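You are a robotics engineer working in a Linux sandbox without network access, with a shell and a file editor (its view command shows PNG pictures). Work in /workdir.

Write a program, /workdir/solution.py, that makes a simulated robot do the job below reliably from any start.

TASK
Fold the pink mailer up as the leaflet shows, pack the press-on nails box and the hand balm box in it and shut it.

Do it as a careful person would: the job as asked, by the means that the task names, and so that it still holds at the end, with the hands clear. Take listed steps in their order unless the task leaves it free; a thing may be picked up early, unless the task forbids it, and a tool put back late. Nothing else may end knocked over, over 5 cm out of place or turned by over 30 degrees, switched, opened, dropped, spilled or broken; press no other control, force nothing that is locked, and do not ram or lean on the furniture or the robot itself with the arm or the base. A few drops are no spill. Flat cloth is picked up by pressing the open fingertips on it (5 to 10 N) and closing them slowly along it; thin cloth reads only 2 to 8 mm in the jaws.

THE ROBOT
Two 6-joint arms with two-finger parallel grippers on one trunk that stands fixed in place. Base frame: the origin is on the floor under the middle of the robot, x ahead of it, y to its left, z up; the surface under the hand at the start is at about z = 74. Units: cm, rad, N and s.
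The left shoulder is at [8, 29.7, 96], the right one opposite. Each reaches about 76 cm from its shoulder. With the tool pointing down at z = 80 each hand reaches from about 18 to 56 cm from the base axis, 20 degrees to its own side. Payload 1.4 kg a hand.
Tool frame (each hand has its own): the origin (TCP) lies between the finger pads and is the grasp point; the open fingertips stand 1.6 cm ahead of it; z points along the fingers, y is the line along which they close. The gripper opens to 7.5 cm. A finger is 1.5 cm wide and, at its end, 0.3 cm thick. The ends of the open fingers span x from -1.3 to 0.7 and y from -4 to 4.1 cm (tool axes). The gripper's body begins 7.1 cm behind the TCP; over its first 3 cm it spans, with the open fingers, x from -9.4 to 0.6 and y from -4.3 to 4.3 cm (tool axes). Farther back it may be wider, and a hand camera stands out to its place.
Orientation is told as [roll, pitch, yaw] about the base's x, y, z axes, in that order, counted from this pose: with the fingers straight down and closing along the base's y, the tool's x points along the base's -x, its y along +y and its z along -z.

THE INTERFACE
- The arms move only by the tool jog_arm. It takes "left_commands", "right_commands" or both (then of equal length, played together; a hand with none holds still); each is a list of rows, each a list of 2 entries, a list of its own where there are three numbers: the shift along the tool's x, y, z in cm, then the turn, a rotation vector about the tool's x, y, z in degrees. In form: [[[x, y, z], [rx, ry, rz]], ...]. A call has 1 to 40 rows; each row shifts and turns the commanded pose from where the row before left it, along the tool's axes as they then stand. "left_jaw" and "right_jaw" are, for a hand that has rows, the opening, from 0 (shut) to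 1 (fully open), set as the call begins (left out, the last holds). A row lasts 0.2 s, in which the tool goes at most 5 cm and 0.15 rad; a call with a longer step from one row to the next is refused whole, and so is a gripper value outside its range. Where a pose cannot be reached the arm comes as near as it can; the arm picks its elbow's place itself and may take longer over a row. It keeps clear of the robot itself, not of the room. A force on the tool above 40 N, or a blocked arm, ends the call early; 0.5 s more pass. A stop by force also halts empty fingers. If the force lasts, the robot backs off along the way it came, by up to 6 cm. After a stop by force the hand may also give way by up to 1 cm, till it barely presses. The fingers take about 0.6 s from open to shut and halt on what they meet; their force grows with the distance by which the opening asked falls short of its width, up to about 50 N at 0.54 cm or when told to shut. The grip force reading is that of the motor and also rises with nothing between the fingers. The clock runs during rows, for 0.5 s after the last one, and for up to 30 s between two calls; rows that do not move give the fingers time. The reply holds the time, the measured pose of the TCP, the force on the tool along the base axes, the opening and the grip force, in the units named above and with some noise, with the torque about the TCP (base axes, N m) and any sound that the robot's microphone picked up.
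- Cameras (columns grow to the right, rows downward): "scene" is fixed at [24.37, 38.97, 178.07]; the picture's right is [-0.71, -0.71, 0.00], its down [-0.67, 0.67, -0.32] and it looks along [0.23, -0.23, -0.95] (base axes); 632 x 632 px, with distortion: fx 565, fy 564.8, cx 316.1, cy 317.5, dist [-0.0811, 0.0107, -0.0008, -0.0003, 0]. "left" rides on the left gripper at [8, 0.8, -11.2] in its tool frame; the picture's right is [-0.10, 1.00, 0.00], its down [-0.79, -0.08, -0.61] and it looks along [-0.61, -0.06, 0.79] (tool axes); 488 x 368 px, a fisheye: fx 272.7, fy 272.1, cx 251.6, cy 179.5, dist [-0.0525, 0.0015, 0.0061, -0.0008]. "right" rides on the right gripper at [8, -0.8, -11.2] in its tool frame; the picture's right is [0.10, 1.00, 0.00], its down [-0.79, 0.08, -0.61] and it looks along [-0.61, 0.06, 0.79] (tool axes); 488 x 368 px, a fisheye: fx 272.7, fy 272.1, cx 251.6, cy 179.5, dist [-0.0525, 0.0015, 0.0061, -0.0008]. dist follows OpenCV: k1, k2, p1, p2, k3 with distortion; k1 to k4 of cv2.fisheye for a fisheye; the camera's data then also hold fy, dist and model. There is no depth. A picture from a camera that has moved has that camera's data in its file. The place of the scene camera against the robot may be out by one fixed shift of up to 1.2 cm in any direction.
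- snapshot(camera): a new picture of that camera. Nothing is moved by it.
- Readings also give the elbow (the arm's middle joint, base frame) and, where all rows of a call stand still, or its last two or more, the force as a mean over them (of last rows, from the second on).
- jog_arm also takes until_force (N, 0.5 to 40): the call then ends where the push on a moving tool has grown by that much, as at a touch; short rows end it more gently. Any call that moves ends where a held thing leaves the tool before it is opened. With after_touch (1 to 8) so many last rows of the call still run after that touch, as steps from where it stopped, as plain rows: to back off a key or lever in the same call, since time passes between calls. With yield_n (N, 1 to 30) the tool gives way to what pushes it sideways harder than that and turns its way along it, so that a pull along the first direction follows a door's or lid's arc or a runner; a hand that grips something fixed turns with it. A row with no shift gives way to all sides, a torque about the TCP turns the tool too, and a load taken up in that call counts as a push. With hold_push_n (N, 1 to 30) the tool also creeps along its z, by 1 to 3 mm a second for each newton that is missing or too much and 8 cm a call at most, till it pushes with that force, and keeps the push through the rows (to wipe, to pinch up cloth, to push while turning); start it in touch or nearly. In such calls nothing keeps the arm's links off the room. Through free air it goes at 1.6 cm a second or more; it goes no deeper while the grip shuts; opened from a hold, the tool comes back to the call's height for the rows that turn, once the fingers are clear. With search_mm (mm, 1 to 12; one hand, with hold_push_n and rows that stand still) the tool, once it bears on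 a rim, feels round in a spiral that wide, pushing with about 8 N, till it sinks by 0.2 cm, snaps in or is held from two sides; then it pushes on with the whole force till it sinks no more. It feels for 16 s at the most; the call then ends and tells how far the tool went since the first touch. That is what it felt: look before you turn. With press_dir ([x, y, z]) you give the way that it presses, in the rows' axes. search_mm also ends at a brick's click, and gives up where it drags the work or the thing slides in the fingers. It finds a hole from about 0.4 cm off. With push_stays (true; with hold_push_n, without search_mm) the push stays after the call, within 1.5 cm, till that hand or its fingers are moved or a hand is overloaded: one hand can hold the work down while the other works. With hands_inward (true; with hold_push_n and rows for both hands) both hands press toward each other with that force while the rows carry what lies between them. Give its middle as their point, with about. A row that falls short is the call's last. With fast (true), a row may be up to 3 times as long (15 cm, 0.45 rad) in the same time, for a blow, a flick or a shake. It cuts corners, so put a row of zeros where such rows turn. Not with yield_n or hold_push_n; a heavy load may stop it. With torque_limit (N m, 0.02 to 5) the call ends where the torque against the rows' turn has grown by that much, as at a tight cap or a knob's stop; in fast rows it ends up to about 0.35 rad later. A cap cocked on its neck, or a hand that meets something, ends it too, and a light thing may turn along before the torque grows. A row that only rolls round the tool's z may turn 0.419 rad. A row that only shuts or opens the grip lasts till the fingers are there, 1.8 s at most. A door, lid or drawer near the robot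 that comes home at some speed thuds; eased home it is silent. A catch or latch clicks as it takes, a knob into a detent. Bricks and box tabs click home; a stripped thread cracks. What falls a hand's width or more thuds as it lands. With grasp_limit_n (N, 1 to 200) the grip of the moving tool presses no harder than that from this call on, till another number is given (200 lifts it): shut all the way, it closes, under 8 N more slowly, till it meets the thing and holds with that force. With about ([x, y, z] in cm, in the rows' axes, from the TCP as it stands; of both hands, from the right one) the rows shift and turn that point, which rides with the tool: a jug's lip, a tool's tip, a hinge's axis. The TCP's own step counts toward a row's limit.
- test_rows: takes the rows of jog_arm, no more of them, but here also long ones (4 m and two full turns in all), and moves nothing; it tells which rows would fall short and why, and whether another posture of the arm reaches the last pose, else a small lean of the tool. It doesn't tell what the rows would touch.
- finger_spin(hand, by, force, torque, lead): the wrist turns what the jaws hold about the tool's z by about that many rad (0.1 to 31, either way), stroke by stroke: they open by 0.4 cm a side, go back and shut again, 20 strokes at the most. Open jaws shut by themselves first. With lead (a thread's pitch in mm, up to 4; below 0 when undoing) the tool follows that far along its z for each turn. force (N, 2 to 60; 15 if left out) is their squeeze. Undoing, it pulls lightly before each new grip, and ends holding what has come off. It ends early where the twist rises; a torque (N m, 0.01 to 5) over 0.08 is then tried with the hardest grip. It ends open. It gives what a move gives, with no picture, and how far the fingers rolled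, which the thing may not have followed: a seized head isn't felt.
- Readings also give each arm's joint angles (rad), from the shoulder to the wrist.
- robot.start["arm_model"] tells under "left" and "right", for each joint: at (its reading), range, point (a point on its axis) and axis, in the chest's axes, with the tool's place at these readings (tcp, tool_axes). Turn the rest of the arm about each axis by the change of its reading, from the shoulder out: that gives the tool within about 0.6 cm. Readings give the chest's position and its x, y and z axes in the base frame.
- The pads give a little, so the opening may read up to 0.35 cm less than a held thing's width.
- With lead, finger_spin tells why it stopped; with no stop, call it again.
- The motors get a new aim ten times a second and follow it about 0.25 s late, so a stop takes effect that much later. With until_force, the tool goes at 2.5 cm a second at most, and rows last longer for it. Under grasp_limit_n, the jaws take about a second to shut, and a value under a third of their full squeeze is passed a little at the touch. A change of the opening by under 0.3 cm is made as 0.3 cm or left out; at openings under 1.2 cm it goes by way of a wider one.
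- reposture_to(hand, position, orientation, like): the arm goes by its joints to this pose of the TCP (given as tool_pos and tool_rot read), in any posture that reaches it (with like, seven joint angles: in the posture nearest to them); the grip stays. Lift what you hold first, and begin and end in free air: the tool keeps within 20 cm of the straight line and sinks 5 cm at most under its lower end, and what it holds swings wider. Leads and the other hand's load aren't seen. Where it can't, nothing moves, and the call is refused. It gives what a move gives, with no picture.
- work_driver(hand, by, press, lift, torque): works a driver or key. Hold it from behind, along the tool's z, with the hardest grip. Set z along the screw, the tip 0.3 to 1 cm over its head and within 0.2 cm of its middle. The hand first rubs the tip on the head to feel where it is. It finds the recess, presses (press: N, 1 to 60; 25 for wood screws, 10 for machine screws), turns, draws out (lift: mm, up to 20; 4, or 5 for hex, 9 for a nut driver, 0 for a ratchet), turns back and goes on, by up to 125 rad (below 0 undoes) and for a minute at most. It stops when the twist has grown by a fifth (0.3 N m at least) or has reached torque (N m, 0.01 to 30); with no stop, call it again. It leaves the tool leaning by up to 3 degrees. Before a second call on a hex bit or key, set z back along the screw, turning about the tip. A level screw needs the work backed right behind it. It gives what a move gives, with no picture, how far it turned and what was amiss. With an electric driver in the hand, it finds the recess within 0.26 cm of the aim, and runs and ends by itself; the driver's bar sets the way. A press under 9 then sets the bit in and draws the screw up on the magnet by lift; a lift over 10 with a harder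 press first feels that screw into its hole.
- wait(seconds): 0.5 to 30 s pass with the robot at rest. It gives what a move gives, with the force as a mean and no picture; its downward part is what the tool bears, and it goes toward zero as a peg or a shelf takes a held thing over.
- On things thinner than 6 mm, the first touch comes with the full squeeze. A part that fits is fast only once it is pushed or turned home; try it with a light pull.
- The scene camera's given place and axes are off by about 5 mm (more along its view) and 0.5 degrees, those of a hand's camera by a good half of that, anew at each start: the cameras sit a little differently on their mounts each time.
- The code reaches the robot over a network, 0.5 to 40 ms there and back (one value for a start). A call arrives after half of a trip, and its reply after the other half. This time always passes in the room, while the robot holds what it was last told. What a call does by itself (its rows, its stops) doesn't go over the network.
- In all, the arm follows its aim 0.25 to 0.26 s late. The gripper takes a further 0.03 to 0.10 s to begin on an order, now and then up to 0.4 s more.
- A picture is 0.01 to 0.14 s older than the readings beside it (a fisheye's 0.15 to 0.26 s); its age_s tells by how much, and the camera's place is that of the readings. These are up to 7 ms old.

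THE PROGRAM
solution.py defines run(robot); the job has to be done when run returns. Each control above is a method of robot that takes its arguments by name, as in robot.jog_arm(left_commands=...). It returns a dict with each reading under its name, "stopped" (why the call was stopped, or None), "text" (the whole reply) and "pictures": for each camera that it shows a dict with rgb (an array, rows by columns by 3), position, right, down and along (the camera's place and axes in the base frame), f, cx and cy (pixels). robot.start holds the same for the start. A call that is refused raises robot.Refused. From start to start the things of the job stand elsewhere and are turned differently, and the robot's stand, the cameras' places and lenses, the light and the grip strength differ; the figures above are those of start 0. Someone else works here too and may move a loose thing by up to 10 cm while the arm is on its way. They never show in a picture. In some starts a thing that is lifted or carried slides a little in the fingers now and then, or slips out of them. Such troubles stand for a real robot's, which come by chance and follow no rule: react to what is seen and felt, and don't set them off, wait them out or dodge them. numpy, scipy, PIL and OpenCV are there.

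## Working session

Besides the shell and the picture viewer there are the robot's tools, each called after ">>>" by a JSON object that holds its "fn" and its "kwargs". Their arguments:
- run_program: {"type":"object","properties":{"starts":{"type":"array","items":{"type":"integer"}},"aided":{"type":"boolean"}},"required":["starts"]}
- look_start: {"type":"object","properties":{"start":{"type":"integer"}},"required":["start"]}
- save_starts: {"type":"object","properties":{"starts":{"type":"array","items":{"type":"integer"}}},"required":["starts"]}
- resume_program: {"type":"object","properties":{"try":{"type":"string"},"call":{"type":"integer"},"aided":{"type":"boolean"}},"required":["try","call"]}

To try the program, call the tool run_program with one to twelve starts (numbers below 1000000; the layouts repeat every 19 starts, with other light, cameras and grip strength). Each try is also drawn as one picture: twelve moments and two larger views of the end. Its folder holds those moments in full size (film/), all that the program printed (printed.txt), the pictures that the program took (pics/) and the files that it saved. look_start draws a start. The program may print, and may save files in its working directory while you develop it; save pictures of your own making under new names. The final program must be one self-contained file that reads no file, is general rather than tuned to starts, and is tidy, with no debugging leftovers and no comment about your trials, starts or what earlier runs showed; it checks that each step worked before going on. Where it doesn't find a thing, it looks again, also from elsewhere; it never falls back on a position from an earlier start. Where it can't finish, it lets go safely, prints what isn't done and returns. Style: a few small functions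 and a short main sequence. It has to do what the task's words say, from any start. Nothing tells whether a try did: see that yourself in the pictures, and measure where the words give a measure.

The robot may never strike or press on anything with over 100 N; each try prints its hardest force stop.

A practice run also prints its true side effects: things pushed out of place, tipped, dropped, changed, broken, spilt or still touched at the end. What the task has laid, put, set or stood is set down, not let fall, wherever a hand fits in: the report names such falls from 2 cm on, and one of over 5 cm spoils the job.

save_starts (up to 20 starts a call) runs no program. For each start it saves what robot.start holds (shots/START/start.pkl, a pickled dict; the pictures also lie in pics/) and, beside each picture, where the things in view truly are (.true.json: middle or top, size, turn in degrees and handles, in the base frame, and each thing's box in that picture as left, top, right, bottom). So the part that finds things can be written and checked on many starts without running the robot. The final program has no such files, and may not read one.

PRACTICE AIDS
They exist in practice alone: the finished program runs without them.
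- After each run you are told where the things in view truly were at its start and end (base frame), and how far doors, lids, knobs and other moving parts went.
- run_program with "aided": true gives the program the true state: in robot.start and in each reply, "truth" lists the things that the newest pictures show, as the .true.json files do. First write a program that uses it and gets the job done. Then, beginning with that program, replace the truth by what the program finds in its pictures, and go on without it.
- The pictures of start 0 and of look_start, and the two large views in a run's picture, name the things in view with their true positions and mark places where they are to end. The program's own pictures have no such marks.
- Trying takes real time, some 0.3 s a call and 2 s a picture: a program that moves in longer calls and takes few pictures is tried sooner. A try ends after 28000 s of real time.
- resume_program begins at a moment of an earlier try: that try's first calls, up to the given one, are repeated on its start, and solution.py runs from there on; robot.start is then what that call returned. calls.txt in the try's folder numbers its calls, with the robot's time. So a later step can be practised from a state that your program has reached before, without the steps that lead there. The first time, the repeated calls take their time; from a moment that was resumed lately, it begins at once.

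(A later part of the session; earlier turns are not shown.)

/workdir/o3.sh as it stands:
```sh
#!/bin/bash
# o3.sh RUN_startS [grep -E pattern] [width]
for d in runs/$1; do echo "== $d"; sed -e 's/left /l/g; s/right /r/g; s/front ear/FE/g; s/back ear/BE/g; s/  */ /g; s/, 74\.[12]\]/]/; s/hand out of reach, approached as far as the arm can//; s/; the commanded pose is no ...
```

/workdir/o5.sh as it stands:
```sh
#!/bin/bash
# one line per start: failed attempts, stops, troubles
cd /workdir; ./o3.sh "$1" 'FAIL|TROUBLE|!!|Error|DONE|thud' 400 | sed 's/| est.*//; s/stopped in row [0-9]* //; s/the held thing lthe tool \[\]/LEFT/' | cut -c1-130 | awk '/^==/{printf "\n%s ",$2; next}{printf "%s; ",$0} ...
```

>>> {"fn": "run_program", "kwargs": {"starts": [6,5,11,9,2,18,4,0], "aided": true}}

```text
start 6: the program ran to its end; ended at 689 s after 590 calls; force stops 0; side effects: none; picture: runs/072_start6/film.png
truly, at the start (base frame, cm): pink mailer middle [26.3, 16.2, 74.1], turned -90.0 degrees; press-on nails box middle [53.8, -13.5, 75.6], turned 135.0 degrees; pink mailer inside top [26.7, 16.2, 74.3], turned -90.0 degrees; hand balm box middle [47.2, -20.0, 75.6], turned 135.0 degrees; guest towel middle [23.6, -39.0, 76.1], its own corners [[19.2, -34.2, 74.3], [25.2, -40.5, 74.6], [31.5, -49.0, 74.6], [28.8, -28.4, 74.5]], 35% lying open; pink mailer back wall middle [34.9, 16.2, 74.1], turned to -0.0 degrees (shut 90.0, open 0.0); pink mailer right back ear middle [34.7, 4.7, 74.1], turned to 0.0 degrees (shut 90.0, open 0.0); pink mailer right outer wall middle [26.3, 4.0, 74.1], turned to -0.0 degrees (shut 90.0, open 0.0); pink mailer front wall middle [17.8, 16.2, 74.1], turned to 0.0 degrees (shut 90.0, open 0.0); pink mailer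 lid middle [43.2, 16.2, 74.1], turned to -0.0 degrees (shut 90.0, open 0.0); pink mailer right wall top middle [26.3, 0.7, 74.1], turned to 0.0 degrees (shut 90.0, open 0.0); pink mailer left back ear middle [34.7, 27.7, 74.1], turned to 0.0 degrees (shut 90.0, open 0.0); pink mailer left outer wall middle [26.3, 28.5, 74.1], turned to -0.0 degrees (shut 90.0, open 0.0); pink mailer right front ear middle [17.9, 4.7, 74.1], turned to -0.0 degrees (shut 90.0, open 0.0); pink mailer right lid wing middle [43.4, 5.9, 74.1], turned to 0.0 degrees (shut 90.0, open 0.0); pink mailer right inner wall middle [26.3, -2.5, 74.1], turned to 0.0 degrees (shut 90.0, open 0.0)
truly, at the end (base frame, cm): pink mailer right wall top middle [35.6, 6.1, 80.0], turned to 81.0 degrees (shut 90.0, open 0.0); pink mailer left wall top middle [35.0, 24.1, 80.0], turned to 81.5 degrees (shut 90.0, open 0.0); pink mailer right outer wall middle [35.7, 5.7, 77.1], turned to 89.6 degrees (shut 90.0, open 0.0); pink mailer left outer wall middle [35.0, 24.4, 77.1], turned to 89.6 degrees (shut 90.0, open 0.0); pink mailer right inner wall middle [35.6, 6.4, 77.2], turned to 98.2 degrees (shut 90.0, open 0.0); pink mailer left inner wall middle [35.0, 23.7, 77.2], turned to 97.7 degrees (shut 90.0, open 0.0); pink mailer lid middle [35.4, 15.1, 79.7], turned to 91.4 degrees (shut 90.0, open 0.0); pink mailer front wall middle [29.6, 14.9, 77.0], turned to 89.3 degrees (shut 90.0, open 0.0); pink mailer tuck flap middle [29.9, 14.9, 76.9], turned to 88.2 degrees (shut 90.0, open 0.0); pink mailer back wall middle [40.9, 15.3, 77.1], turned to 91.1 degrees (shut 90.0, open 0.0); order board middle [50.6, -16.6, 74.4], turned 135.0 degrees; guest towel middle [23.6, -39.0, 76.1], its own corners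 [[19.2, -34.2, 74.3], [25.2, -40.5, 74.6], [31.5, -49.0, 74.6], [28.8, -28.4, 74.5]], 35% lying open; staff t-shirt middle [30.6, 73.8, 79.0], its own corners (two of the hem, then the upper outer ends) [[34.9, 83.8, 74.6], [33.1, 80.5, 74.5], [26.6, 83.5, 77.5], [28.1, 83.5, 74.8]], the middle of its top edge [28.4, 68.0, 82.2], 12% lying open; wash tub middle [30.0, 73.5, 78.0], turned 0.0 degrees
truly, parts that move: pink mailer back wall turns from 90 (shut) to 0 (open) degrees: -0 at the start, -0.1 to 91.3 on the way, 91.1 at the end; pink mailer right back ear turns from 90 (shut) to 0 (open) degrees: 0 at the start, 0 to 172 on the way, 89.5 at the end; pink mailer right outer wall turns from 90 (shut) to 0 (open) degrees: -0 at the start, -0.1 to 91 on the way, 89.6 at the end; pink mailer front wall turns from 90 (shut) to 0 (open) degrees: 0 at the start, 0 to 160.6 on the way, 89.3 at the end; pink mailer lid turns from 90 (shut) to 0 (open) degrees: -0 at the start, -16 to 91.4 on the way, 91.4 at the end; pink mailer right wall top turns from 90 (shut) to 0 (open) degrees: 0 at the start, -0.1 to 98.1 on the way, 81 at the end; pink mailer left back ear turns from 90 (shut) to 0 (open) degrees: 0 at the start, 0 to 172 on the way, 89.5 at the end; pink mailer left outer wall turns from 90 (shut) to 0 (open) degrees: -0 at the start, -0.1 to 90.8 on the way, 89.6 at the end

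start 5: the program ran to its end; ended at 421 s after 347 calls; force stops 0; side effects: none; picture: runs/072_start5/film.png
truly, at the start (base frame, cm): pink mailer middle [22.4, 12.5, 74.1], turned -80.0 degrees; press-on nails box middle [55.6, -18.8, 75.6], turned -180.0 degrees; pink mailer inside top [22.8, 12.6, 74.3], turned -80.0 degrees; hand balm box middle [55.7, -28.1, 75.6], turned -180.0 degrees; pink mailer back wall middle [30.9, 14.1, 74.1], turned to -0.0 degrees (shut 90.0, open 0.0); pink mailer right back ear middle [32.7, 2.7, 74.1], turned to 0.0 degrees (shut 90.0, open 0.0); pink mailer lid middle [39.1, 15.5, 74.1], turned to -0.0 degrees (shut 90.0, open 0.0); pink mailer right lid wing middle [41.0, 5.4, 74.1], turned to 0.0 degrees (shut 90.0, open 0.0); guest towel middle [23.6, -44.0, 76.1], its own corners [[19.2, -39.2, 74.3], [25.2, -45.5, 74.6], [31.5, -54.0, 74.6], [28.8, -33.4, 74.5]], 35% lying open; pink mailer right outer wall middle [24.6, 0.5, 74.1], turned to -0.0 degrees (shut 90.0, open 0.0); pink mailer right wall top middle [25.2, -2.7, 74.1], turned to 0.0 degrees (shut 90.0, open 0.0); pink mailer left back ear middle [28.7, 25.3, 74.1], turned to 0.0 degrees (shut 90.0, open 0.0); pink mailer tuck flap middle [47.0, 17.0, 74.1], turned to -0.0 degrees (shut 90.0, open 0.0); pink mailer left lid wing middle [37.4, 25.7, 74.1], turned to 0.0 degrees (shut 90.0, open 0.0); pink mailer right inner wall middle [25.7, -5.8, 74.1], turned to 0.0 degrees (shut 90.0, open 0.0); pink mailer front wall middle [14.0, 11.0, 74.1], turned to 0.0 degrees (shut 90.0, open 0.0)
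truly, at the end (base frame, cm): pink mailer middle [39.5, 8.0, 74.1], turned -90.0 degrees; press-on nails box middle [55.6, -18.8, 75.6], turned -180.0 degrees; hand balm box middle [55.7, -28.1, 75.6], turned -180.0 degrees; pink mailer left inner wall middle [39.4, 18.3, 80.4], turned to 71.4 degrees (shut 90.0, open 0.0); pink mailer right front ear middle [36.4, -1.0, 76.9], turned to 90.8 degrees (shut 90.0, open 0.0); pink mailer left front ear middle [36.3, 16.9, 76.9], turned to 90.0 degrees (shut 90.0, open 0.0); pink mailer left wall top middle [39.4, 20.9, 79.0], turned to 36.2 degrees (shut 90.0, open 0.0); pink mailer left outer wall middle [39.4, 19.1, 76.4], turned to 51.6 degrees (shut 90.0, open 0.0); pink mailer front wall middle [33.8, 7.9, 77.0], turned to 89.7 degrees (shut 90.0, open 0.0); pink mailer right outer wall middle [39.5, -4.3, 74.2], turned to 0.0 degrees (shut 90.0, open 0.0); pink mailer left back ear middle [45.2, 17.0, 77.9], turned to 89.9 degrees (shut 90.0, open 0.0); pink mailer right back ear middle [45.3, -1.0, 77.9], turned to 90.7 degrees (shut 90.0, open 0.0); pink mailer right wall top middle [39.6, -7.5, 74.2], turned to 0.1 degrees (shut 90.0, open 0.0); pink mailer right inner wall middle [39.6, -10.6, 74.8], turned to 13.1 degrees (shut 90.0, open 0.0); pink mailer back wall middle [47.1, 8.0, 76.3], turned to 46.4 degrees (shut 90.0, open 0.0); pink mailer left lid wing middle [53.2, 18.4, 82.2], turned to -1.4 degrees (shut 90.0, open 0.0)
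truly, parts that move: pink mailer back wall turns from 90 (shut) to 0 (open) degrees: -0 at the start, -0 to 92.4 on the way, 46.4 at the end; pink mailer right back ear turns from 90 (shut) to 0 (open) degrees: 0 at the start, 0 to 172 on the way, 90.7 at the end; pink mailer lid turns from 90 (shut) to 0 (open) degrees: -0 at the start, -3.6 to 0.1 on the way, -3.6 at the end; pink mailer right lid wing turns from 90 (shut) to 0 (open) degrees: 0 at the start, 0 to 0.1 on the way, 0.1 at the end; pink mailer right outer wall turns from 90 (shut) to 0 (open) degrees: -0 at the start, -0.1 to 0.1 on the way, 0 at the end; pink mailer right wall top turns from 90 (shut) to 0 (open) degrees: 0 at the start, 0 to 5.4 on the way, 0.1 at the end; pink mailer left back ear turns from 90 (shut) to 0 (open) degrees: 0 at the start, 0 to 172 on the way, 89.9 at the end; pink mailer tuck flap turns from 90 (shut) to 0 (open) degrees: -0 at the start, -0 to -0 on the way, 0 at the end

start 11: the program ran to its end; ended at 621 s after 554 calls; force stops 0; side effects: none; picture: runs/072_start11/film.png
truly, at the start (base frame, cm): pink mailer middle [29.3, 7.1, 74.1], turned -67.0 degrees; press-on nails box middle [42.4, -19.4, 75.6], turned -154.0 degrees; pink mailer inside top [29.7, 7.3, 74.3], turned -67.0 degrees; hand balm box middle [46.5, -27.8, 75.6], turned -154.0 degrees; guest towel middle [23.6, -49.0, 76.1], its own corners [[19.2, -44.2, 74.3], [25.2, -50.5, 74.6], [31.5, -59.0, 74.6], [28.8, -38.4, 74.5]], 35% lying open; pink mailer front wall middle [21.5, 3.8, 74.1], turned to 0.0 degrees (shut 90.0, open 0.0); pink mailer left outer wall middle [24.5, 18.4, 74.1], turned to -0.0 degrees (shut 90.0, open 0.0); pink mailer back wall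 middle [37.2, 10.5, 74.1], turned to -0.0 degrees (shut 90.0, open 0.0); pink mailer left front ear middle [17.0, 14.4, 74.1], turned to -0.0 degrees (shut 90.0, open 0.0); pink mailer right front ear middle [26.1, -6.7, 74.1], turned to -0.0 degrees (shut 90.0, open 0.0); pink mailer right outer wall middle [34.1, -4.1, 74.1], turned to -0.0 degrees (shut 90.0, open 0.0); pink mailer left wall top middle [23.2, 21.4, 74.1], turned to 0.0 degrees (shut 90.0, open 0.0); pink mailer left back ear middle [32.5, 21.0, 74.1], turned to 0.0 degrees (shut 90.0, open 0.0); pink mailer right wall top middle [35.4, -7.1, 74.1], turned to 0.0 degrees (shut 90.0, open 0.0); pink mailer right back ear middle [41.6, -0.1, 74.1], turned to 0.0 degrees (shut 90.0, open 0.0); pink mailer left inner wall middle [21.9, 24.3, 74.1], turned to 0.0 degrees (shut 90.0, open 0.0)
truly, at the end (base frame, cm): pink mailer right wall top middle [34.6, 5.2, 80.0], turned to 80.6 degrees (shut 90.0, open 0.0); pink mailer left wall top middle [34.1, 23.2, 80.0], turned to 81.6 degrees (shut 90.0, open 0.0); pink mailer right outer wall middle [34.6, 4.9, 77.1], turned to 89.6 degrees (shut 90.0, open 0.0); pink mailer left outer wall middle [34.1, 23.5, 77.1], turned to 89.6 degrees (shut 90.0, open 0.0); pink mailer right inner wall middle [34.6, 5.6, 77.2], turned to 98.6 degrees (shut 90.0, open 0.0); pink mailer left inner wall middle [34.1, 22.8, 77.2], turned to 97.6 degrees (shut 90.0, open 0.0); pink mailer lid middle [34.4, 14.2, 79.7], turned to 91.2 degrees (shut 90.0, open 0.0); pink mailer front wall middle [28.7, 14.0, 77.0], turned to 89.2 degrees (shut 90.0, open 0.0); pink mailer tuck flap middle [29.0, 14.0, 76.9], turned to 88.4 degrees (shut 90.0, open 0.0); pink mailer back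 wall middle [39.9, 14.4, 77.1], turned to 91.2 degrees (shut 90.0, open 0.0); order board middle [44.4, -23.5, 74.4], turned -154.0 degrees; staff t-shirt middle [30.6, 63.8, 79.0], its own corners (two of the hem, then the upper outer ends) [[34.9, 73.8, 74.6], [33.1, 70.5, 74.5], [26.6, 73.5, 77.5], [28.1, 73.5, 74.8]], the middle of its top edge [28.4, 58.0, 82.2], 12% lying open; wash tub middle [30.0, 63.5, 78.0], turned 0.0 degrees; leaflet middle [73.7, 0.2, 87.3], turned -94.0 degrees
truly, parts that move: pink mailer front wall turns from 90 (shut) to 0 (open) degrees: 0 at the start, 0 to 160.7 on the way, 89.2 at the end; pink mailer left outer wall turns from 90 (shut) to 0 (open) degrees: -0 at the start, -0.1 to 90.7 on the way, 89.6 at the end; pink mailer back wall turns from 90 (shut) to 0 (open) degrees: -0 at the start, -0 to 91.3 on the way, 91.2 at the end; pink mailer left front ear turns from 90 (shut) to 0 (open) degrees: -0 at the start, -77.4 to 172 on the way, 89.5 at the end; pink mailer right front ear turns from 90 (shut) to 0 (open) degrees: -0 at the start, -77.4 to 172 on the way, 89.5 at the end; pink mailer right outer wall turns from 90 (shut) to 0 (open) degrees: -0 at the start, -0.3 to 90.7 on the way, 89.6 at the end; pink mailer left wall top turns from 90 (shut) to 0 (open) degrees: 0 at the start, 0 to 98.7 on the way, 81.6 at the end; pink mailer left back ear turns from 90 (shut) to 0 (open) degrees: 0 at the start, 0 to 172 on the way, 89.5 at the end

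start 9: the program ran to its end; ended at 654 s after 569 calls; force stops 1, the hardest at 40 N; side effects: none; picture: runs/072_start9/film.png
truly, at the start (base frame, cm): pink mailer middle [29.8, 18.8, 74.1], turned -108.0 degrees; press-on nails box middle [41.9, -17.1, 75.6], turned -66.0 degrees; pink mailer inside top [30.2, 18.6, 74.3], turned -108.0 degrees; hand balm box middle [50.5, -13.4, 75.6], turned -66.0 degrees; pink mailer left back ear middle [41.4, 27.0, 74.1], turned to 0.0 degrees (shut 90.0, open 0.0); pink mailer left outer wall middle [33.7, 30.4, 74.1], turned to -0.0 degrees (shut 90.0, open 0.0); pink mailer back wall middle [37.9, 16.1, 74.1], turned to -0.0 degrees (shut 90.0, open 0.0); guest towel middle [28.6, -39.0, 76.1], its own corners [[24.2, -34.2, 74.3], [30.2, -40.5, 74.6], [36.5, -49.0, 74.6], [33.8, -28.4, 74.5]], 35% lying open; pink mailer left wall top middle [34.7, 33.5, 74.1], turned to 0.0 degrees (shut 90.0, open 0.0); pink mailer left inner wall middle [35.7, 36.5, 74.1], turned to 0.0 degrees (shut 90.0, open 0.0); pink mailer left lid wing middle [49.2, 23.2, 74.1], turned to 0.0 degrees (shut 90.0, open 0.0); pink mailer left front ear middle [25.4, 32.3, 74.1], turned to -0.0 degrees (shut 90.0, open 0.0); pink mailer front wall middle [21.7, 21.5, 74.1], turned to 0.0 degrees (shut 90.0, open 0.0); pink mailer lid middle [45.9, 13.4, 74.1], turned to -0.0 degrees (shut 90.0, open 0.0); pink mailer right back ear middle [34.2, 5.2, 74.1], turned to 0.0 degrees (shut 90.0, open 0.0); pink mailer right outer wall middle [26.0, 7.1, 74.1], turned to -0.0 degrees (shut 90.0, open 0.0)
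truly, at the end (base frame, cm): pink mailer middle [34.5, 14.4, 74.1], turned -92.0 degrees; pink mailer left wall top middle [34.8, 23.4, 80.0], turned to 81.3 degrees (shut 90.0, open 0.0); pink mailer right wall top middle [34.3, 5.4, 80.0], turned to 80.7 degrees (shut 90.0, open 0.0); pink mailer left outer wall middle [34.8, 23.8, 77.1], turned to 89.6 degrees (shut 90.0, open 0.0); pink mailer left inner wall middle [34.8, 23.1, 77.2], turned to 97.9 degrees (shut 90.0, open 0.0); pink mailer right outer wall middle [34.3, 5.1, 77.1], turned to 89.6 degrees (shut 90.0, open 0.0); pink mailer right inner wall middle [34.3, 5.8, 77.2], turned to 98.5 degrees (shut 90.0, open 0.0); pink mailer lid middle [34.6, 14.4, 79.7], turned to 91.3 degrees (shut 90.0, open 0.0); pink mailer front wall middle [28.8, 14.6, 77.0], turned to 89.3 degrees (shut 90.0, open 0.0); pink mailer back wall middle [40.1, 14.3, 77.1], turned to 91.1 degrees (shut 90.0, open 0.0); order board middle [46.1, -15.3, 74.4], turned -66.0 degrees; guest towel middle [28.6, -39.0, 76.1], its own corners [[24.2, -34.2, 74.3], [30.2, -40.5, 74.6], [36.5, -49.0, 74.6], [33.8, -28.4, 74.5]], 35% lying open; staff t-shirt middle [35.6, 73.8, 79.0], its own corners (two of the hem, then the upper outer ends) [[39.9, 83.8, 74.6], [38.1, 80.5, 74.5], [31.6, 83.5, 77.5], [33.1, 83.5, 74.8]], the middle of its top edge [33.4, 68.0, 82.2], 12% lying open; wash tub middle [35.0, 73.5, 78.0], turned 0.0 degrees
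truly, parts that move: pink mailer left back ear turns from 90 (shut) to 0 (open) degrees: 0 at the start, 0 to 172 on the way, 89.5 at the end; pink mailer left outer wall turns from 90 (shut) to 0 (open) degrees: -0 at the start, -0.2 to 90.7 on the way, 89.6 at the end; pink mailer back wall turns from 90 (shut) to 0 (open) degrees: -0 at the start, -0 to 91.3 on the way, 91.1 at the end; pink mailer left wall top turns from 90 (shut) to 0 (open) degrees: 0 at the start, -0.4 to 98.5 on the way, 81.3 at the end; pink mailer left inner wall turns from 90 (shut) to 0 (open) degrees: 0 at the start, 0 to 111.6 on the way, 97.9 at the end; pink mailer left lid wing turns from 90 (shut) to 0 (open) degrees: 0 at the start, -0.1 to 172 on the way, 100 at the end; pink mailer left front ear turns from 90 (shut) to 0 (open) degrees: -0 at the start, -76 to 172 on the way, 89.5 at the end; pink mailer front wall turns from 90 (shut) to 0 (open) degrees: 0 at the start, 0 to 160.3 on the way, 89.3 at the end

start 2: the program ran to its end; ended at 646 s after 571 calls; force stops 0; side effects: none; picture: runs/072_start2/film.png
truly, at the start (base frame, cm): pink mailer middle [41.9, 27.5, 74.1], turned -104.0 degrees; press-on nails box middle [47.8, -6.7, 75.6], turned 169.0 degrees; pink mailer inside top [42.2, 27.4, 74.3], turned -104.0 degrees; hand balm box middle [46.1, -15.8, 75.6], turned 169.0 degrees; guest towel middle [33.6, -34.0, 76.1], its own corners [[29.2, -29.2, 74.3], [35.2, -35.5, 74.6], [41.5, -44.0, 74.6], [38.8, -23.4, 74.5]], 35% lying open; pink mailer right front ear middle [31.0, 18.3, 74.1], turned to -0.0 degrees (shut 90.0, open 0.0); pink mailer front wall middle [33.6, 29.5, 74.1], turned to 0.0 degrees (shut 90.0, open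 0.0); pink mailer right outer wall middle [39.0, 15.6, 74.1], turned to -0.0 degrees (shut 90.0, open 0.0); pink mailer right wall top middle [38.2, 12.4, 74.1], turned to 0.0 degrees (shut 90.0, open 0.0); pink mailer right inner wall middle [37.5, 9.3, 74.1], turned to 0.0 degrees (shut 90.0, open 0.0); pink mailer right back ear middle [47.4, 14.3, 74.1], turned to 0.0 degrees (shut 90.0, open 0.0); pink mailer back wall middle [50.2, 25.5, 74.1], turned to -0.0 degrees (shut 90.0, open 0.0); pink mailer left front ear middle [36.4, 40.6, 74.1], turned to -0.0 degrees (shut 90.0, open 0.0); pink mailer left outer wall middle [44.7, 39.4, 74.1], turned to -0.0 degrees (shut 90.0, open 0.0); pink mailer left wall top middle [45.5, 42.5, 74.1], turned to 0.0 degrees (shut 90.0, open 0.0); pink mailer left back ear middle [52.7, 36.7, 74.1], turned to 0.0 degrees (shut 90.0, open 0.0)
truly, at the end (base frame, cm): pink mailer left wall top middle [36.6, 23.1, 80.0], turned to 82.5 degrees (shut 90.0, open 0.0); pink mailer right wall top middle [36.5, 5.1, 80.0], turned to 81.2 degrees (shut 90.0, open 0.0); pink mailer left outer wall middle [36.6, 23.4, 77.1], turned to 89.6 degrees (shut 90.0, open 0.0); pink mailer right outer wall middle [36.5, 4.7, 77.1], turned to 89.6 degrees (shut 90.0, open 0.0); pink mailer left inner wall middle [36.6, 22.7, 77.2], turned to 96.8 degrees (shut 90.0, open 0.0); pink mailer right inner wall middle [36.5, 5.4, 77.2], turned to 98.1 degrees (shut 90.0, open 0.0); pink mailer front wall middle [30.9, 14.1, 77.0], turned to 89.4 degrees (shut 90.0, open 0.0); pink mailer lid middle [36.6, 14.1, 79.7], turned to 91.5 degrees (shut 90.0, open 0.0); pink mailer tuck flap middle [31.2, 14.1, 76.9], turned to 88.1 degrees (shut 90.0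, open 0.0); order board middle [47.0, -11.1, 74.4], turned 169.0 degrees; pink mailer back wall middle [42.2, 14.1, 77.1], turned to 90.9 degrees (shut 90.0, open 0.0); guest towel middle [33.6, -34.0, 76.1], its own corners [[29.2, -29.2, 74.3], [35.2, -35.5, 74.6], [41.5, -44.0, 74.6], [38.8, -23.4, 74.5]], 35% lying open
truly, parts that move: pink mailer right front ear turns from 90 (shut) to 0 (open) degrees: -0 at the start, -77.2 to 172 on the way, 89.5 at the end; pink mailer front wall turns from 90 (shut) to 0 (open) degrees: 0 at the start, 0 to 160.7 on the way, 89.4 at the end; pink mailer right outer wall turns from 90 (shut) to 0 (open) degrees: -0 at the start, -0.8 to 90.7 on the way, 89.6 at the end; pink mailer right wall top turns from 90 (shut) to 0 (open) degrees: 0 at the start, -0.2 to 98.9 on the way, 81.2 at the end; pink mailer right inner wall turns from 90 (shut) to 0 (open) degrees: 0 at the start, 0 to 105.6 on the way, 98.1 at the end; pink mailer right back ear turns from 90 (shut) to 0 (open) degrees: 0 at the start, 0 to 172 on the way, 89.5 at the end; pink mailer back wall turns from 90 (shut) to 0 (open) degrees: -0 at the start, -0 to 91.3 on the way, 90.9 at the end; pink mailer left front ear turns from 90 (shut) to 0 (open) degrees: -0 at the start, -77.2 to 172 on the way, 89.5 at the end

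start 18: the program ran to its end; ended at 690 s after 612 calls; force stops 0; side effects: none; picture: runs/072_start18/film.png
truly, at the start (base frame, cm): pink mailer middle [27.5, 16.4, 74.1], turned -116.0 degrees; press-on nails box middle [45.8, -12.5, 75.6], turned -135.0 degrees; pink mailer inside top [27.9, 16.2, 74.3], turned -116.0 degrees; hand balm box middle [52.4, -19.1, 75.6], turned -135.0 degrees; pink mailer back wall middle [35.2, 12.6, 74.1], turned to -0.0 degrees (shut 90.0, open 0.0); pink mailer left back ear middle [40.1, 23.0, 74.1], turned to 0.0 degrees (shut 90.0, open 0.0); pink mailer lid middle [42.8, 8.9, 74.1], turned to -0.0 degrees (shut 90.0, open 0.0); pink mailer left lid wing middle [47.4, 18.1, 74.1], turned to 0.0 degrees (shut 90.0, open 0.0); pink mailer left outer wall middle [32.9, 27.4, 74.1], turned to -0.0 degrees (shut 90.0, open 0.0); guest towel middle [28.6, -39.0, 76.1], its own corners [[24.2, -34.2, 74.3], [30.2, -40.5, 74.6], [36.5, -49.0, 74.6], [33.8, -28.4, 74.5]], 35% lying open; pink mailer left wall top middle [34.3, 30.3, 74.1], turned to 0.0 degrees (shut 90.0, open 0.0); pink mailer right back ear middle [30.1, 2.3, 74.1], turned to 0.0 degrees (shut 90.0, open 0.0); pink mailer left inner wall middle [35.7, 33.1, 74.1], turned to 0.0 degrees (shut 90.0, open 0.0); pink mailer front wall middle [19.9, 20.1, 74.1], turned to 0.0 degrees (shut 90.0, open 0.0); pink mailer right lid wing middle [38.3, -0.4, 74.1], turned to 0.0 degrees (shut 90.0, open 0.0); pink mailer tuck flap middle [50.0, 5.4, 74.1], turned to -0.0 degrees (shut 90.0, open 0.0)
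truly, at the end (base frame, cm): pink mailer middle [38.4, 14.6, 74.1], turned -90.0 degrees; pink mailer left wall top middle [38.4, 23.6, 80.0], turned to 80.8 degrees (shut 90.0, open 0.0); pink mailer right wall top middle [38.5, 5.6, 80.0], turned to 80.8 degrees (shut 90.0, open 0.0); pink mailer left outer wall middle [38.4, 23.9, 77.1], turned to 89.6 degrees (shut 90.0, open 0.0); pink mailer right outer wall middle [38.5, 5.2, 77.1], turned to 89.6 degrees (shut 90.0, open 0.0); pink mailer left inner wall middle [38.4, 23.2, 77.2], turned to 98.4 degrees (shut 90.0, open 0.0); pink mailer right inner wall middle [38.5, 5.9, 77.2], turned to 98.4 degrees (shut 90.0, open 0.0); pink mailer front wall middle [32.8, 14.5, 77.0], turned to 89.4 degrees (shut 90.0, open 0.0); pink mailer tuck flap middle [33.1, 14.5, 76.9], turned to 88.1 degrees (shut 90.0, open 0.0); pink mailer lid middle [38.5, 14.6, 79.7], turned to 91.5 degrees (shut 90.0, open 0.0); pink mailer back wall middle [44.0, 14.6, 77.1], turned to 91.0 degrees (shut 90.0, open 0.0); order board middle [49.0, -15.7, 74.4], turned -135.0 degrees; guest towel middle [28.6, -39.0, 76.1], its own corners [[24.2, -34.2, 74.3], [30.2, -40.5, 74.6], [36.5, -49.0, 74.6], [33.8, -28.4, 74.5]], 35% lying open; staff t-shirt middle [35.6, 73.8, 79.0], its own corners (two of the hem, then the upper outer ends) [[39.9, 83.8, 74.6], [38.1, 80.5, 74.5], [31.6, 83.5, 77.5], [33.1, 83.5, 74.8]], the middle of its top edge [33.4, 68.0, 82.2], 12% lying open; wash tub middle [35.0, 73.5, 78.0], turned 0.0 degrees
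truly, parts that move: pink mailer back wall turns from 90 (shut) to 0 (open) degrees: -0 at the start, -0.1 to 91.3 on the way, 91 at the end; pink mailer left back ear turns from 90 (shut) to 0 (open) degrees: 0 at the start, 0 to 172 on the way, 89.5 at the end; pink mailer lid turns from 90 (shut) to 0 (open) degrees: -0 at the start, -13.4 to 91.5 on the way, 91.5 at the end; pink mailer left lid wing turns from 90 (shut) to 0 (open) degrees: 0 at the start, 0 to 172 on the way, 99.8 at the end; pink mailer left outer wall turns from 90 (shut) to 0 (open) degrees: -0 at the start, -0 to 90.7 on the way, 89.6 at the end; pink mailer left wall top turns from 90 (shut) to 0 (open) degrees: 0 at the start, 0 to 98.7 on the way, 80.8 at the end; pink mailer right back ear turns from 90 (shut) to 0 (open) degrees: 0 at the start, 0 to 172 on the way, 89.5 at the end; pink mailer left inner wall turns from 90 (shut) to 0 (open) degrees: 0 at the start, -0.3 to 106.6 on the way, 98.4 at the end

start 4: the program ran to its end; ended at 652 s after 582 calls; force stops 0; side effects: none; picture: runs/072_start4/film.png
truly, at the start (base frame, cm): pink mailer middle [41.3, 6.8, 74.1], turned -120.0 degrees; press-on nails box middle [57.3, -21.1, 75.6], turned -113.0 degrees; pink mailer inside top [41.7, 6.6, 74.3], turned -120.0 degrees; hand balm box middle [65.9, -24.7, 75.6], turned -113.0 degrees; pink mailer front wall middle [33.9, 11.1, 74.1], turned to 0.0 degrees (shut 90.0, open 0.0); pink mailer right front ear middle [28.3, 1.1, 74.1], turned to -0.0 degrees (shut 90.0, open 0.0); pink mailer right inner wall middle [31.9, -9.3, 74.1], turned to 0.0 degrees (shut 90.0, open 0.0); pink mailer left front ear middle [39.8, 21.0, 74.1], turned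 to -0.0 degrees (shut 90.0, open 0.0); pink mailer right outer wall middle [35.2, -3.8, 74.1], turned to -0.0 degrees (shut 90.0, open 0.0); pink mailer right wall top middle [33.5, -6.6, 74.1], turned to 0.0 degrees (shut 90.0, open 0.0); pink mailer left outer wall middle [47.5, 17.4, 74.1], turned to -0.0 degrees (shut 90.0, open 0.0); pink mailer back wall middle [48.7, 2.5, 74.1], turned to -0.0 degrees (shut 90.0, open 0.0); pink mailer right back ear middle [42.8, -7.3, 74.1], turned to 0.0 degrees (shut 90.0, open 0.0); pink mailer left wall top middle [49.1, 20.2, 74.1], turned to 0.0 degrees (shut 90.0, open 0.0); pink mailer right lid wing middle [50.9, -10.7, 74.1], turned to 0.0 degrees (shut 90.0, open 0.0); pink mailer left back ear middle [54.4, 12.5, 74.1], turned to 0.0 degrees (shut 90.0, open 0.0)
truly, at the end (base frame, cm): pink mailer middle [37.6, 14.6, 74.1], turned -87.0 degrees; pink mailer right wall top middle [38.0, 5.5, 80.0], turned to 80.5 degrees (shut 90.0, open 0.0); pink mailer left wall top middle [37.1, 23.6, 80.0], turned to 80.8 degrees (shut 90.0, open 0.0); pink mailer right outer wall middle [38.0, 5.2, 77.1], turned to 89.6 degrees (shut 90.0, open 0.0); pink mailer left outer wall middle [37.1, 23.9, 77.1], turned to 89.6 degrees (shut 90.0, open 0.0); pink mailer right inner wall middle [38.0, 5.9, 77.2], turned to 98.7 degrees (shut 90.0, open 0.0); pink mailer left inner wall middle [37.2, 23.2, 77.2], turned to 98.4 degrees (shut 90.0, open 0.0); pink mailer front wall middle [31.9, 14.3, 77.0], turned to 89.2 degrees (shut 90.0, open 0.0); pink mailer tuck flap middle [32.2, 14.3, 76.9], turned to 88.4 degrees (shut 90.0, open 0.0); pink mailer lid middle [37.6, 14.6, 79.7], turned to 91.2 degrees (shut 90.0, open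 0.0); pink mailer back wall middle [43.2, 14.8, 77.1], turned to 91.2 degrees (shut 90.0, open 0.0); staff t-shirt middle [40.6, 63.8, 79.0], its own corners (two of the hem, then the upper outer ends) [[44.9, 73.8, 74.6], [43.1, 70.5, 74.5], [36.6, 73.5, 77.5], [38.1, 73.5, 74.8]], the middle of its top edge [38.4, 58.0, 82.2], 12% lying open; wash tub middle [40.0, 63.5, 78.0], turned 0.0 degrees; order board middle [61.4, -22.8, 74.4], turned -113.0 degrees
truly, parts that move: pink mailer front wall turns from 90 (shut) to 0 (open) degrees: 0 at the start, 0 to 159.5 on the way, 89.2 at the end; pink mailer right front ear turns from 90 (shut) to 0 (open) degrees: -0 at the start, -73.5 to 172 on the way, 89.5 at the end; pink mailer right inner wall turns from 90 (shut) to 0 (open) degrees: 0 at the start, 0 to 111.1 on the way, 98.7 at the end; pink mailer left front ear turns from 90 (shut) to 0 (open) degrees: -0 at the start, -73.5 to 172 on the way, 89.5 at the end; pink mailer right outer wall turns from 90 (shut) to 0 (open) degrees: -0 at the start, -0 to 90.8 on the way, 89.6 at the end; pink mailer right wall top turns from 90 (shut) to 0 (open) degrees: 0 at the start, -0.6 to 98.6 on the way, 80.5 at the end; pink mailer left outer wall turns from 90 (shut) to 0 (open) degrees: -0 at the start, -0.1 to 90.8 on the way, 89.6 at the end; pink mailer back wall turns from 90 (shut) to 0 (open) degrees: -0 at the start, -0.1 to 91.3 on the way, 91.2 at the end

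start 0: the program ran to its end; ended at 647 s after 556 calls; force stops 0; side effects: none; picture: runs/072_start0/film.png
truly, at the start (base frame, cm): pink mailer middle [34.7, 26.0, 74.1], turned -59.0 degrees; press-on nails box middle [57.0, -14.2, 75.6], turned 16.0 degrees; pink mailer inside top [35.0, 26.2, 74.3], turned -59.0 degrees; hand balm box middle [54.5, -5.2, 75.6], turned 16.0 degrees; guest towel middle [28.6, -39.0, 76.1], its own corners [[24.2, -34.2, 74.3], [30.2, -40.5, 74.6], [36.5, -49.0, 74.6], [33.8, -28.4, 74.5]], 35% lying open; pink mailer front wall middle [27.3, 21.7, 74.1], turned to 0.0 degrees (shut 90.0, open 0.0); pink mailer back wall middle [42.1, 30.4, 74.1], turned to -0.0 degrees (shut 90.0, open 0.0); pink mailer right outer wall middle [40.9, 15.5, 74.1], turned to -0.0 degrees (shut 90.0, open 0.0); pink mailer right front ear middle [33.3, 11.8, 74.1], turned to -0.0 degrees (shut 90.0, open 0.0); pink mailer right back ear middle [47.8, 20.4, 74.1], turned to 0.0 degrees (shut 90.0, open 0.0); pink mailer left outer wall middle [28.4, 36.6, 74.1], turned to -0.0 degrees (shut 90.0, open 0.0); pink mailer right wall top middle [42.6, 12.7, 74.1], turned to 0.0 degrees (shut 90.0, open 0.0); pink mailer left front ear middle [21.6, 31.6, 74.1], turned to -0.0 degrees (shut 90.0, open 0.0); pink mailer left back ear middle [36.1, 40.2, 74.1], turned to 0.0 degrees (shut 90.0, open 0.0); pink mailer left wall top middle [26.8, 39.3, 74.1], turned to 0.0 degrees (shut 90.0, open 0.0); pink mailer right inner wall middle [44.2, 10.0, 74.1], turned to 0.0 degrees (shut 90.0, open 0.0)
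truly, at the end (base frame, cm): pink mailer middle [35.8, 15.3, 74.1], turned -87.0 degrees; pink mailer left wall top middle [35.3, 24.3, 80.0], turned to 81.7 degrees (shut 90.0, open 0.0); pink mailer right wall top middle [36.2, 6.3, 80.0], turned to 80.6 degrees (shut 90.0, open 0.0); pink mailer left outer wall middle [35.3, 24.7, 77.1], turned to 89.6 degrees (shut 90.0, open 0.0); pink mailer right outer wall middle [36.2, 6.0, 77.1], turned to 89.6 degrees (shut 90.0, open 0.0); pink mailer left inner wall middle [35.3, 24.0, 77.2], turned to 97.5 degrees (shut 90.0, open 0.0); pink mailer right inner wall middle [36.2, 6.7, 77.2], turned to 98.6 degrees (shut 90.0, open 0.0); pink mailer left lid wing middle [35.4, 23.2, 77.6], turned to 100.1 degrees (shut 90.0, open 0.0); pink mailer lid middle [35.8, 15.3, 79.7], turned to 91.4 degrees (shut 90.0, open 0.0); pink mailer front wall middle [30.1, 15.1, 77.0], turned to 89.4 degrees (shut 90.0, open 0.0); pink mailer tuck flap middle [30.4, 15.1, 76.9], turned to 88.1 degrees (shut 90.0, open 0.0); pink mailer back wall middle [41.3, 15.6, 77.1], turned to 91.0 degrees (shut 90.0, open 0.0); order board middle [55.8, -9.8, 74.4], turned 16.0 degrees; guest towel middle [28.6, -39.0, 76.1], its own corners [[24.2, -34.2, 74.3], [30.2, -40.5, 74.6], [36.5, -49.0, 74.6], [33.8, -28.4, 74.5]], 35% lying open; staff t-shirt middle [35.6, 73.8, 79.0], its own corners (two of the hem, then the upper outer ends) [[39.9, 83.8, 74.6], [38.1, 80.5, 74.5], [31.6, 83.5, 77.5], [33.1, 83.5, 74.8]], the middle of its top edge [33.4, 68.0, 82.2], 12% lying open; wash tub middle [35.0, 73.5, 78.0], turned 0.0 degrees
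truly, parts that move: pink mailer front wall turns from 90 (shut) to 0 (open) degrees: 0 at the start, 0 to 160.7 on the way, 89.4 at the end; pink mailer back wall turns from 90 (shut) to 0 (open) degrees: -0 at the start, -0 to 91.3 on the way, 91 at the end; pink mailer right outer wall turns from 90 (shut) to 0 (open) degrees: -0 at the start, -0.1 to 90.8 on the way, 89.6 at the end; pink mailer right front ear turns from 90 (shut) to 0 (open) degrees: -0 at the start, -77.2 to 172 on the way, 89.5 at the end; pink mailer right back ear turns from 90 (shut) to 0 (open) degrees: 0 at the start, 0 to 172 on the way, 89.5 at the end; pink mailer left outer wall turns from 90 (shut) to 0 (open) degrees: -0 at the start, -0.1 to 90.7 on the way, 89.6 at the end; pink mailer right wall top turns from 90 (shut) to 0 (open) degrees: 0 at the start, -0.1 to 98.7 on the way, 80.6 at the end; pink mailer left front ear turns from 90 (shut) to 0 (open) degrees: -0 at the start, -77.2 to 172 on the way, 89.5 at the end
```

```bash
cd /workdir; mkdir -p dev/old/v72; cp dev/p[0-9]*.py dev/old/v72/; ./o5.sh '072*'; sed -n '/raise_back/,$p' runs/072_start5/out.txt | cut -c1-220; grep -h '!!' runs/072_start9/out.txt
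```

```text
072_start0 209 raise_back; !! call 534 (lhand): LEFT; DONE; 
072_start11 209 raise_back; !! call 534 (lhand): LEFT; DONE; 
072_start18 217 raise_back; 240 raise_back; 290 fold_side l; !! call 590 (lhand): LEFT; DONE; 
072_start2 209 raise_back; 368 pack purple; !! call 549 (lhand): LEFT; DONE; 
072_start4 70 front; 223 raise_back; 400 pack green; !! call 559 (lhand): LEFT; !! call 562 (lhand): LEFT; DONE; 
072_start5 101 fold_front; 238 raise_back; TROUBLE the lwall's tabs would not click home; 
072_start6 221 raise_back; 244 raise_back; !! call 568 (lhand): LEFT; DONE; 
072_start9 221 raise_back; !! call 300 (lhand): the force on the tool passed its limit at 40 N []; !! call 549 (lhand): LEFT; DONE; 
@@ 238 t=296.9 FAIL raise_back  | est 38.4 9.5 -85.0 LB=111 | true ([39.1, 8.5, 74.1], -87.0, 0) F=90 Ri=13 Li=8 RF=100 LF=99 RB=101 LB=90
@@ 252 t=318.9 ok raise_back  | est 38.4 9.4 -85.1 LB=111 B=89 | true ([39.4, 8.5, 74.1], -87.0, 0) F=90 B=90 Ri=13 Li=8 LF=99 RB=100 LB=90 lid=-4
@@ 262 t=329.5 ok hold_side right | est 38.4 9.3 -84.9 LB=111 B=88 | true ([39.4, 8.5, 74.1], -87.0, 0) F=90 B=92 Ri=13 Li=8 LF=99 RB=100 LB=90 lid=-4
@@ 273 t=338.8 ok carry right   | est 38.8 9.3 -87.4 RF=99 RB=99 B=89 | true ([39.6, 8.2, 74.2], -89.0, 0) F=90 B=92 Ri=13 Li=8 RF=90 RB=90 lid=-4
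 ~0.5,5.0/49: 91 18 25 ~0.6,5.6/35: 91 31 26 ~0.5,6.1/18: 91 46 29 ~-0.6,5.8/1: 91 64 47 ~-0.5,3.4/2: 91 64 81 ~-0.8,1.7/0: 90 64 115
TROUBLE the left wall's tabs would not click home
!! call 300 stopped in row 5 (left hand): the force on the tool passed its limit at 40 N (the readings are from after the stop); the commanded pose is now the measured one []
!! call 549 stopped in row 2 (left hand): the held thing left the tool; the commanded pose is now the measured one []
```

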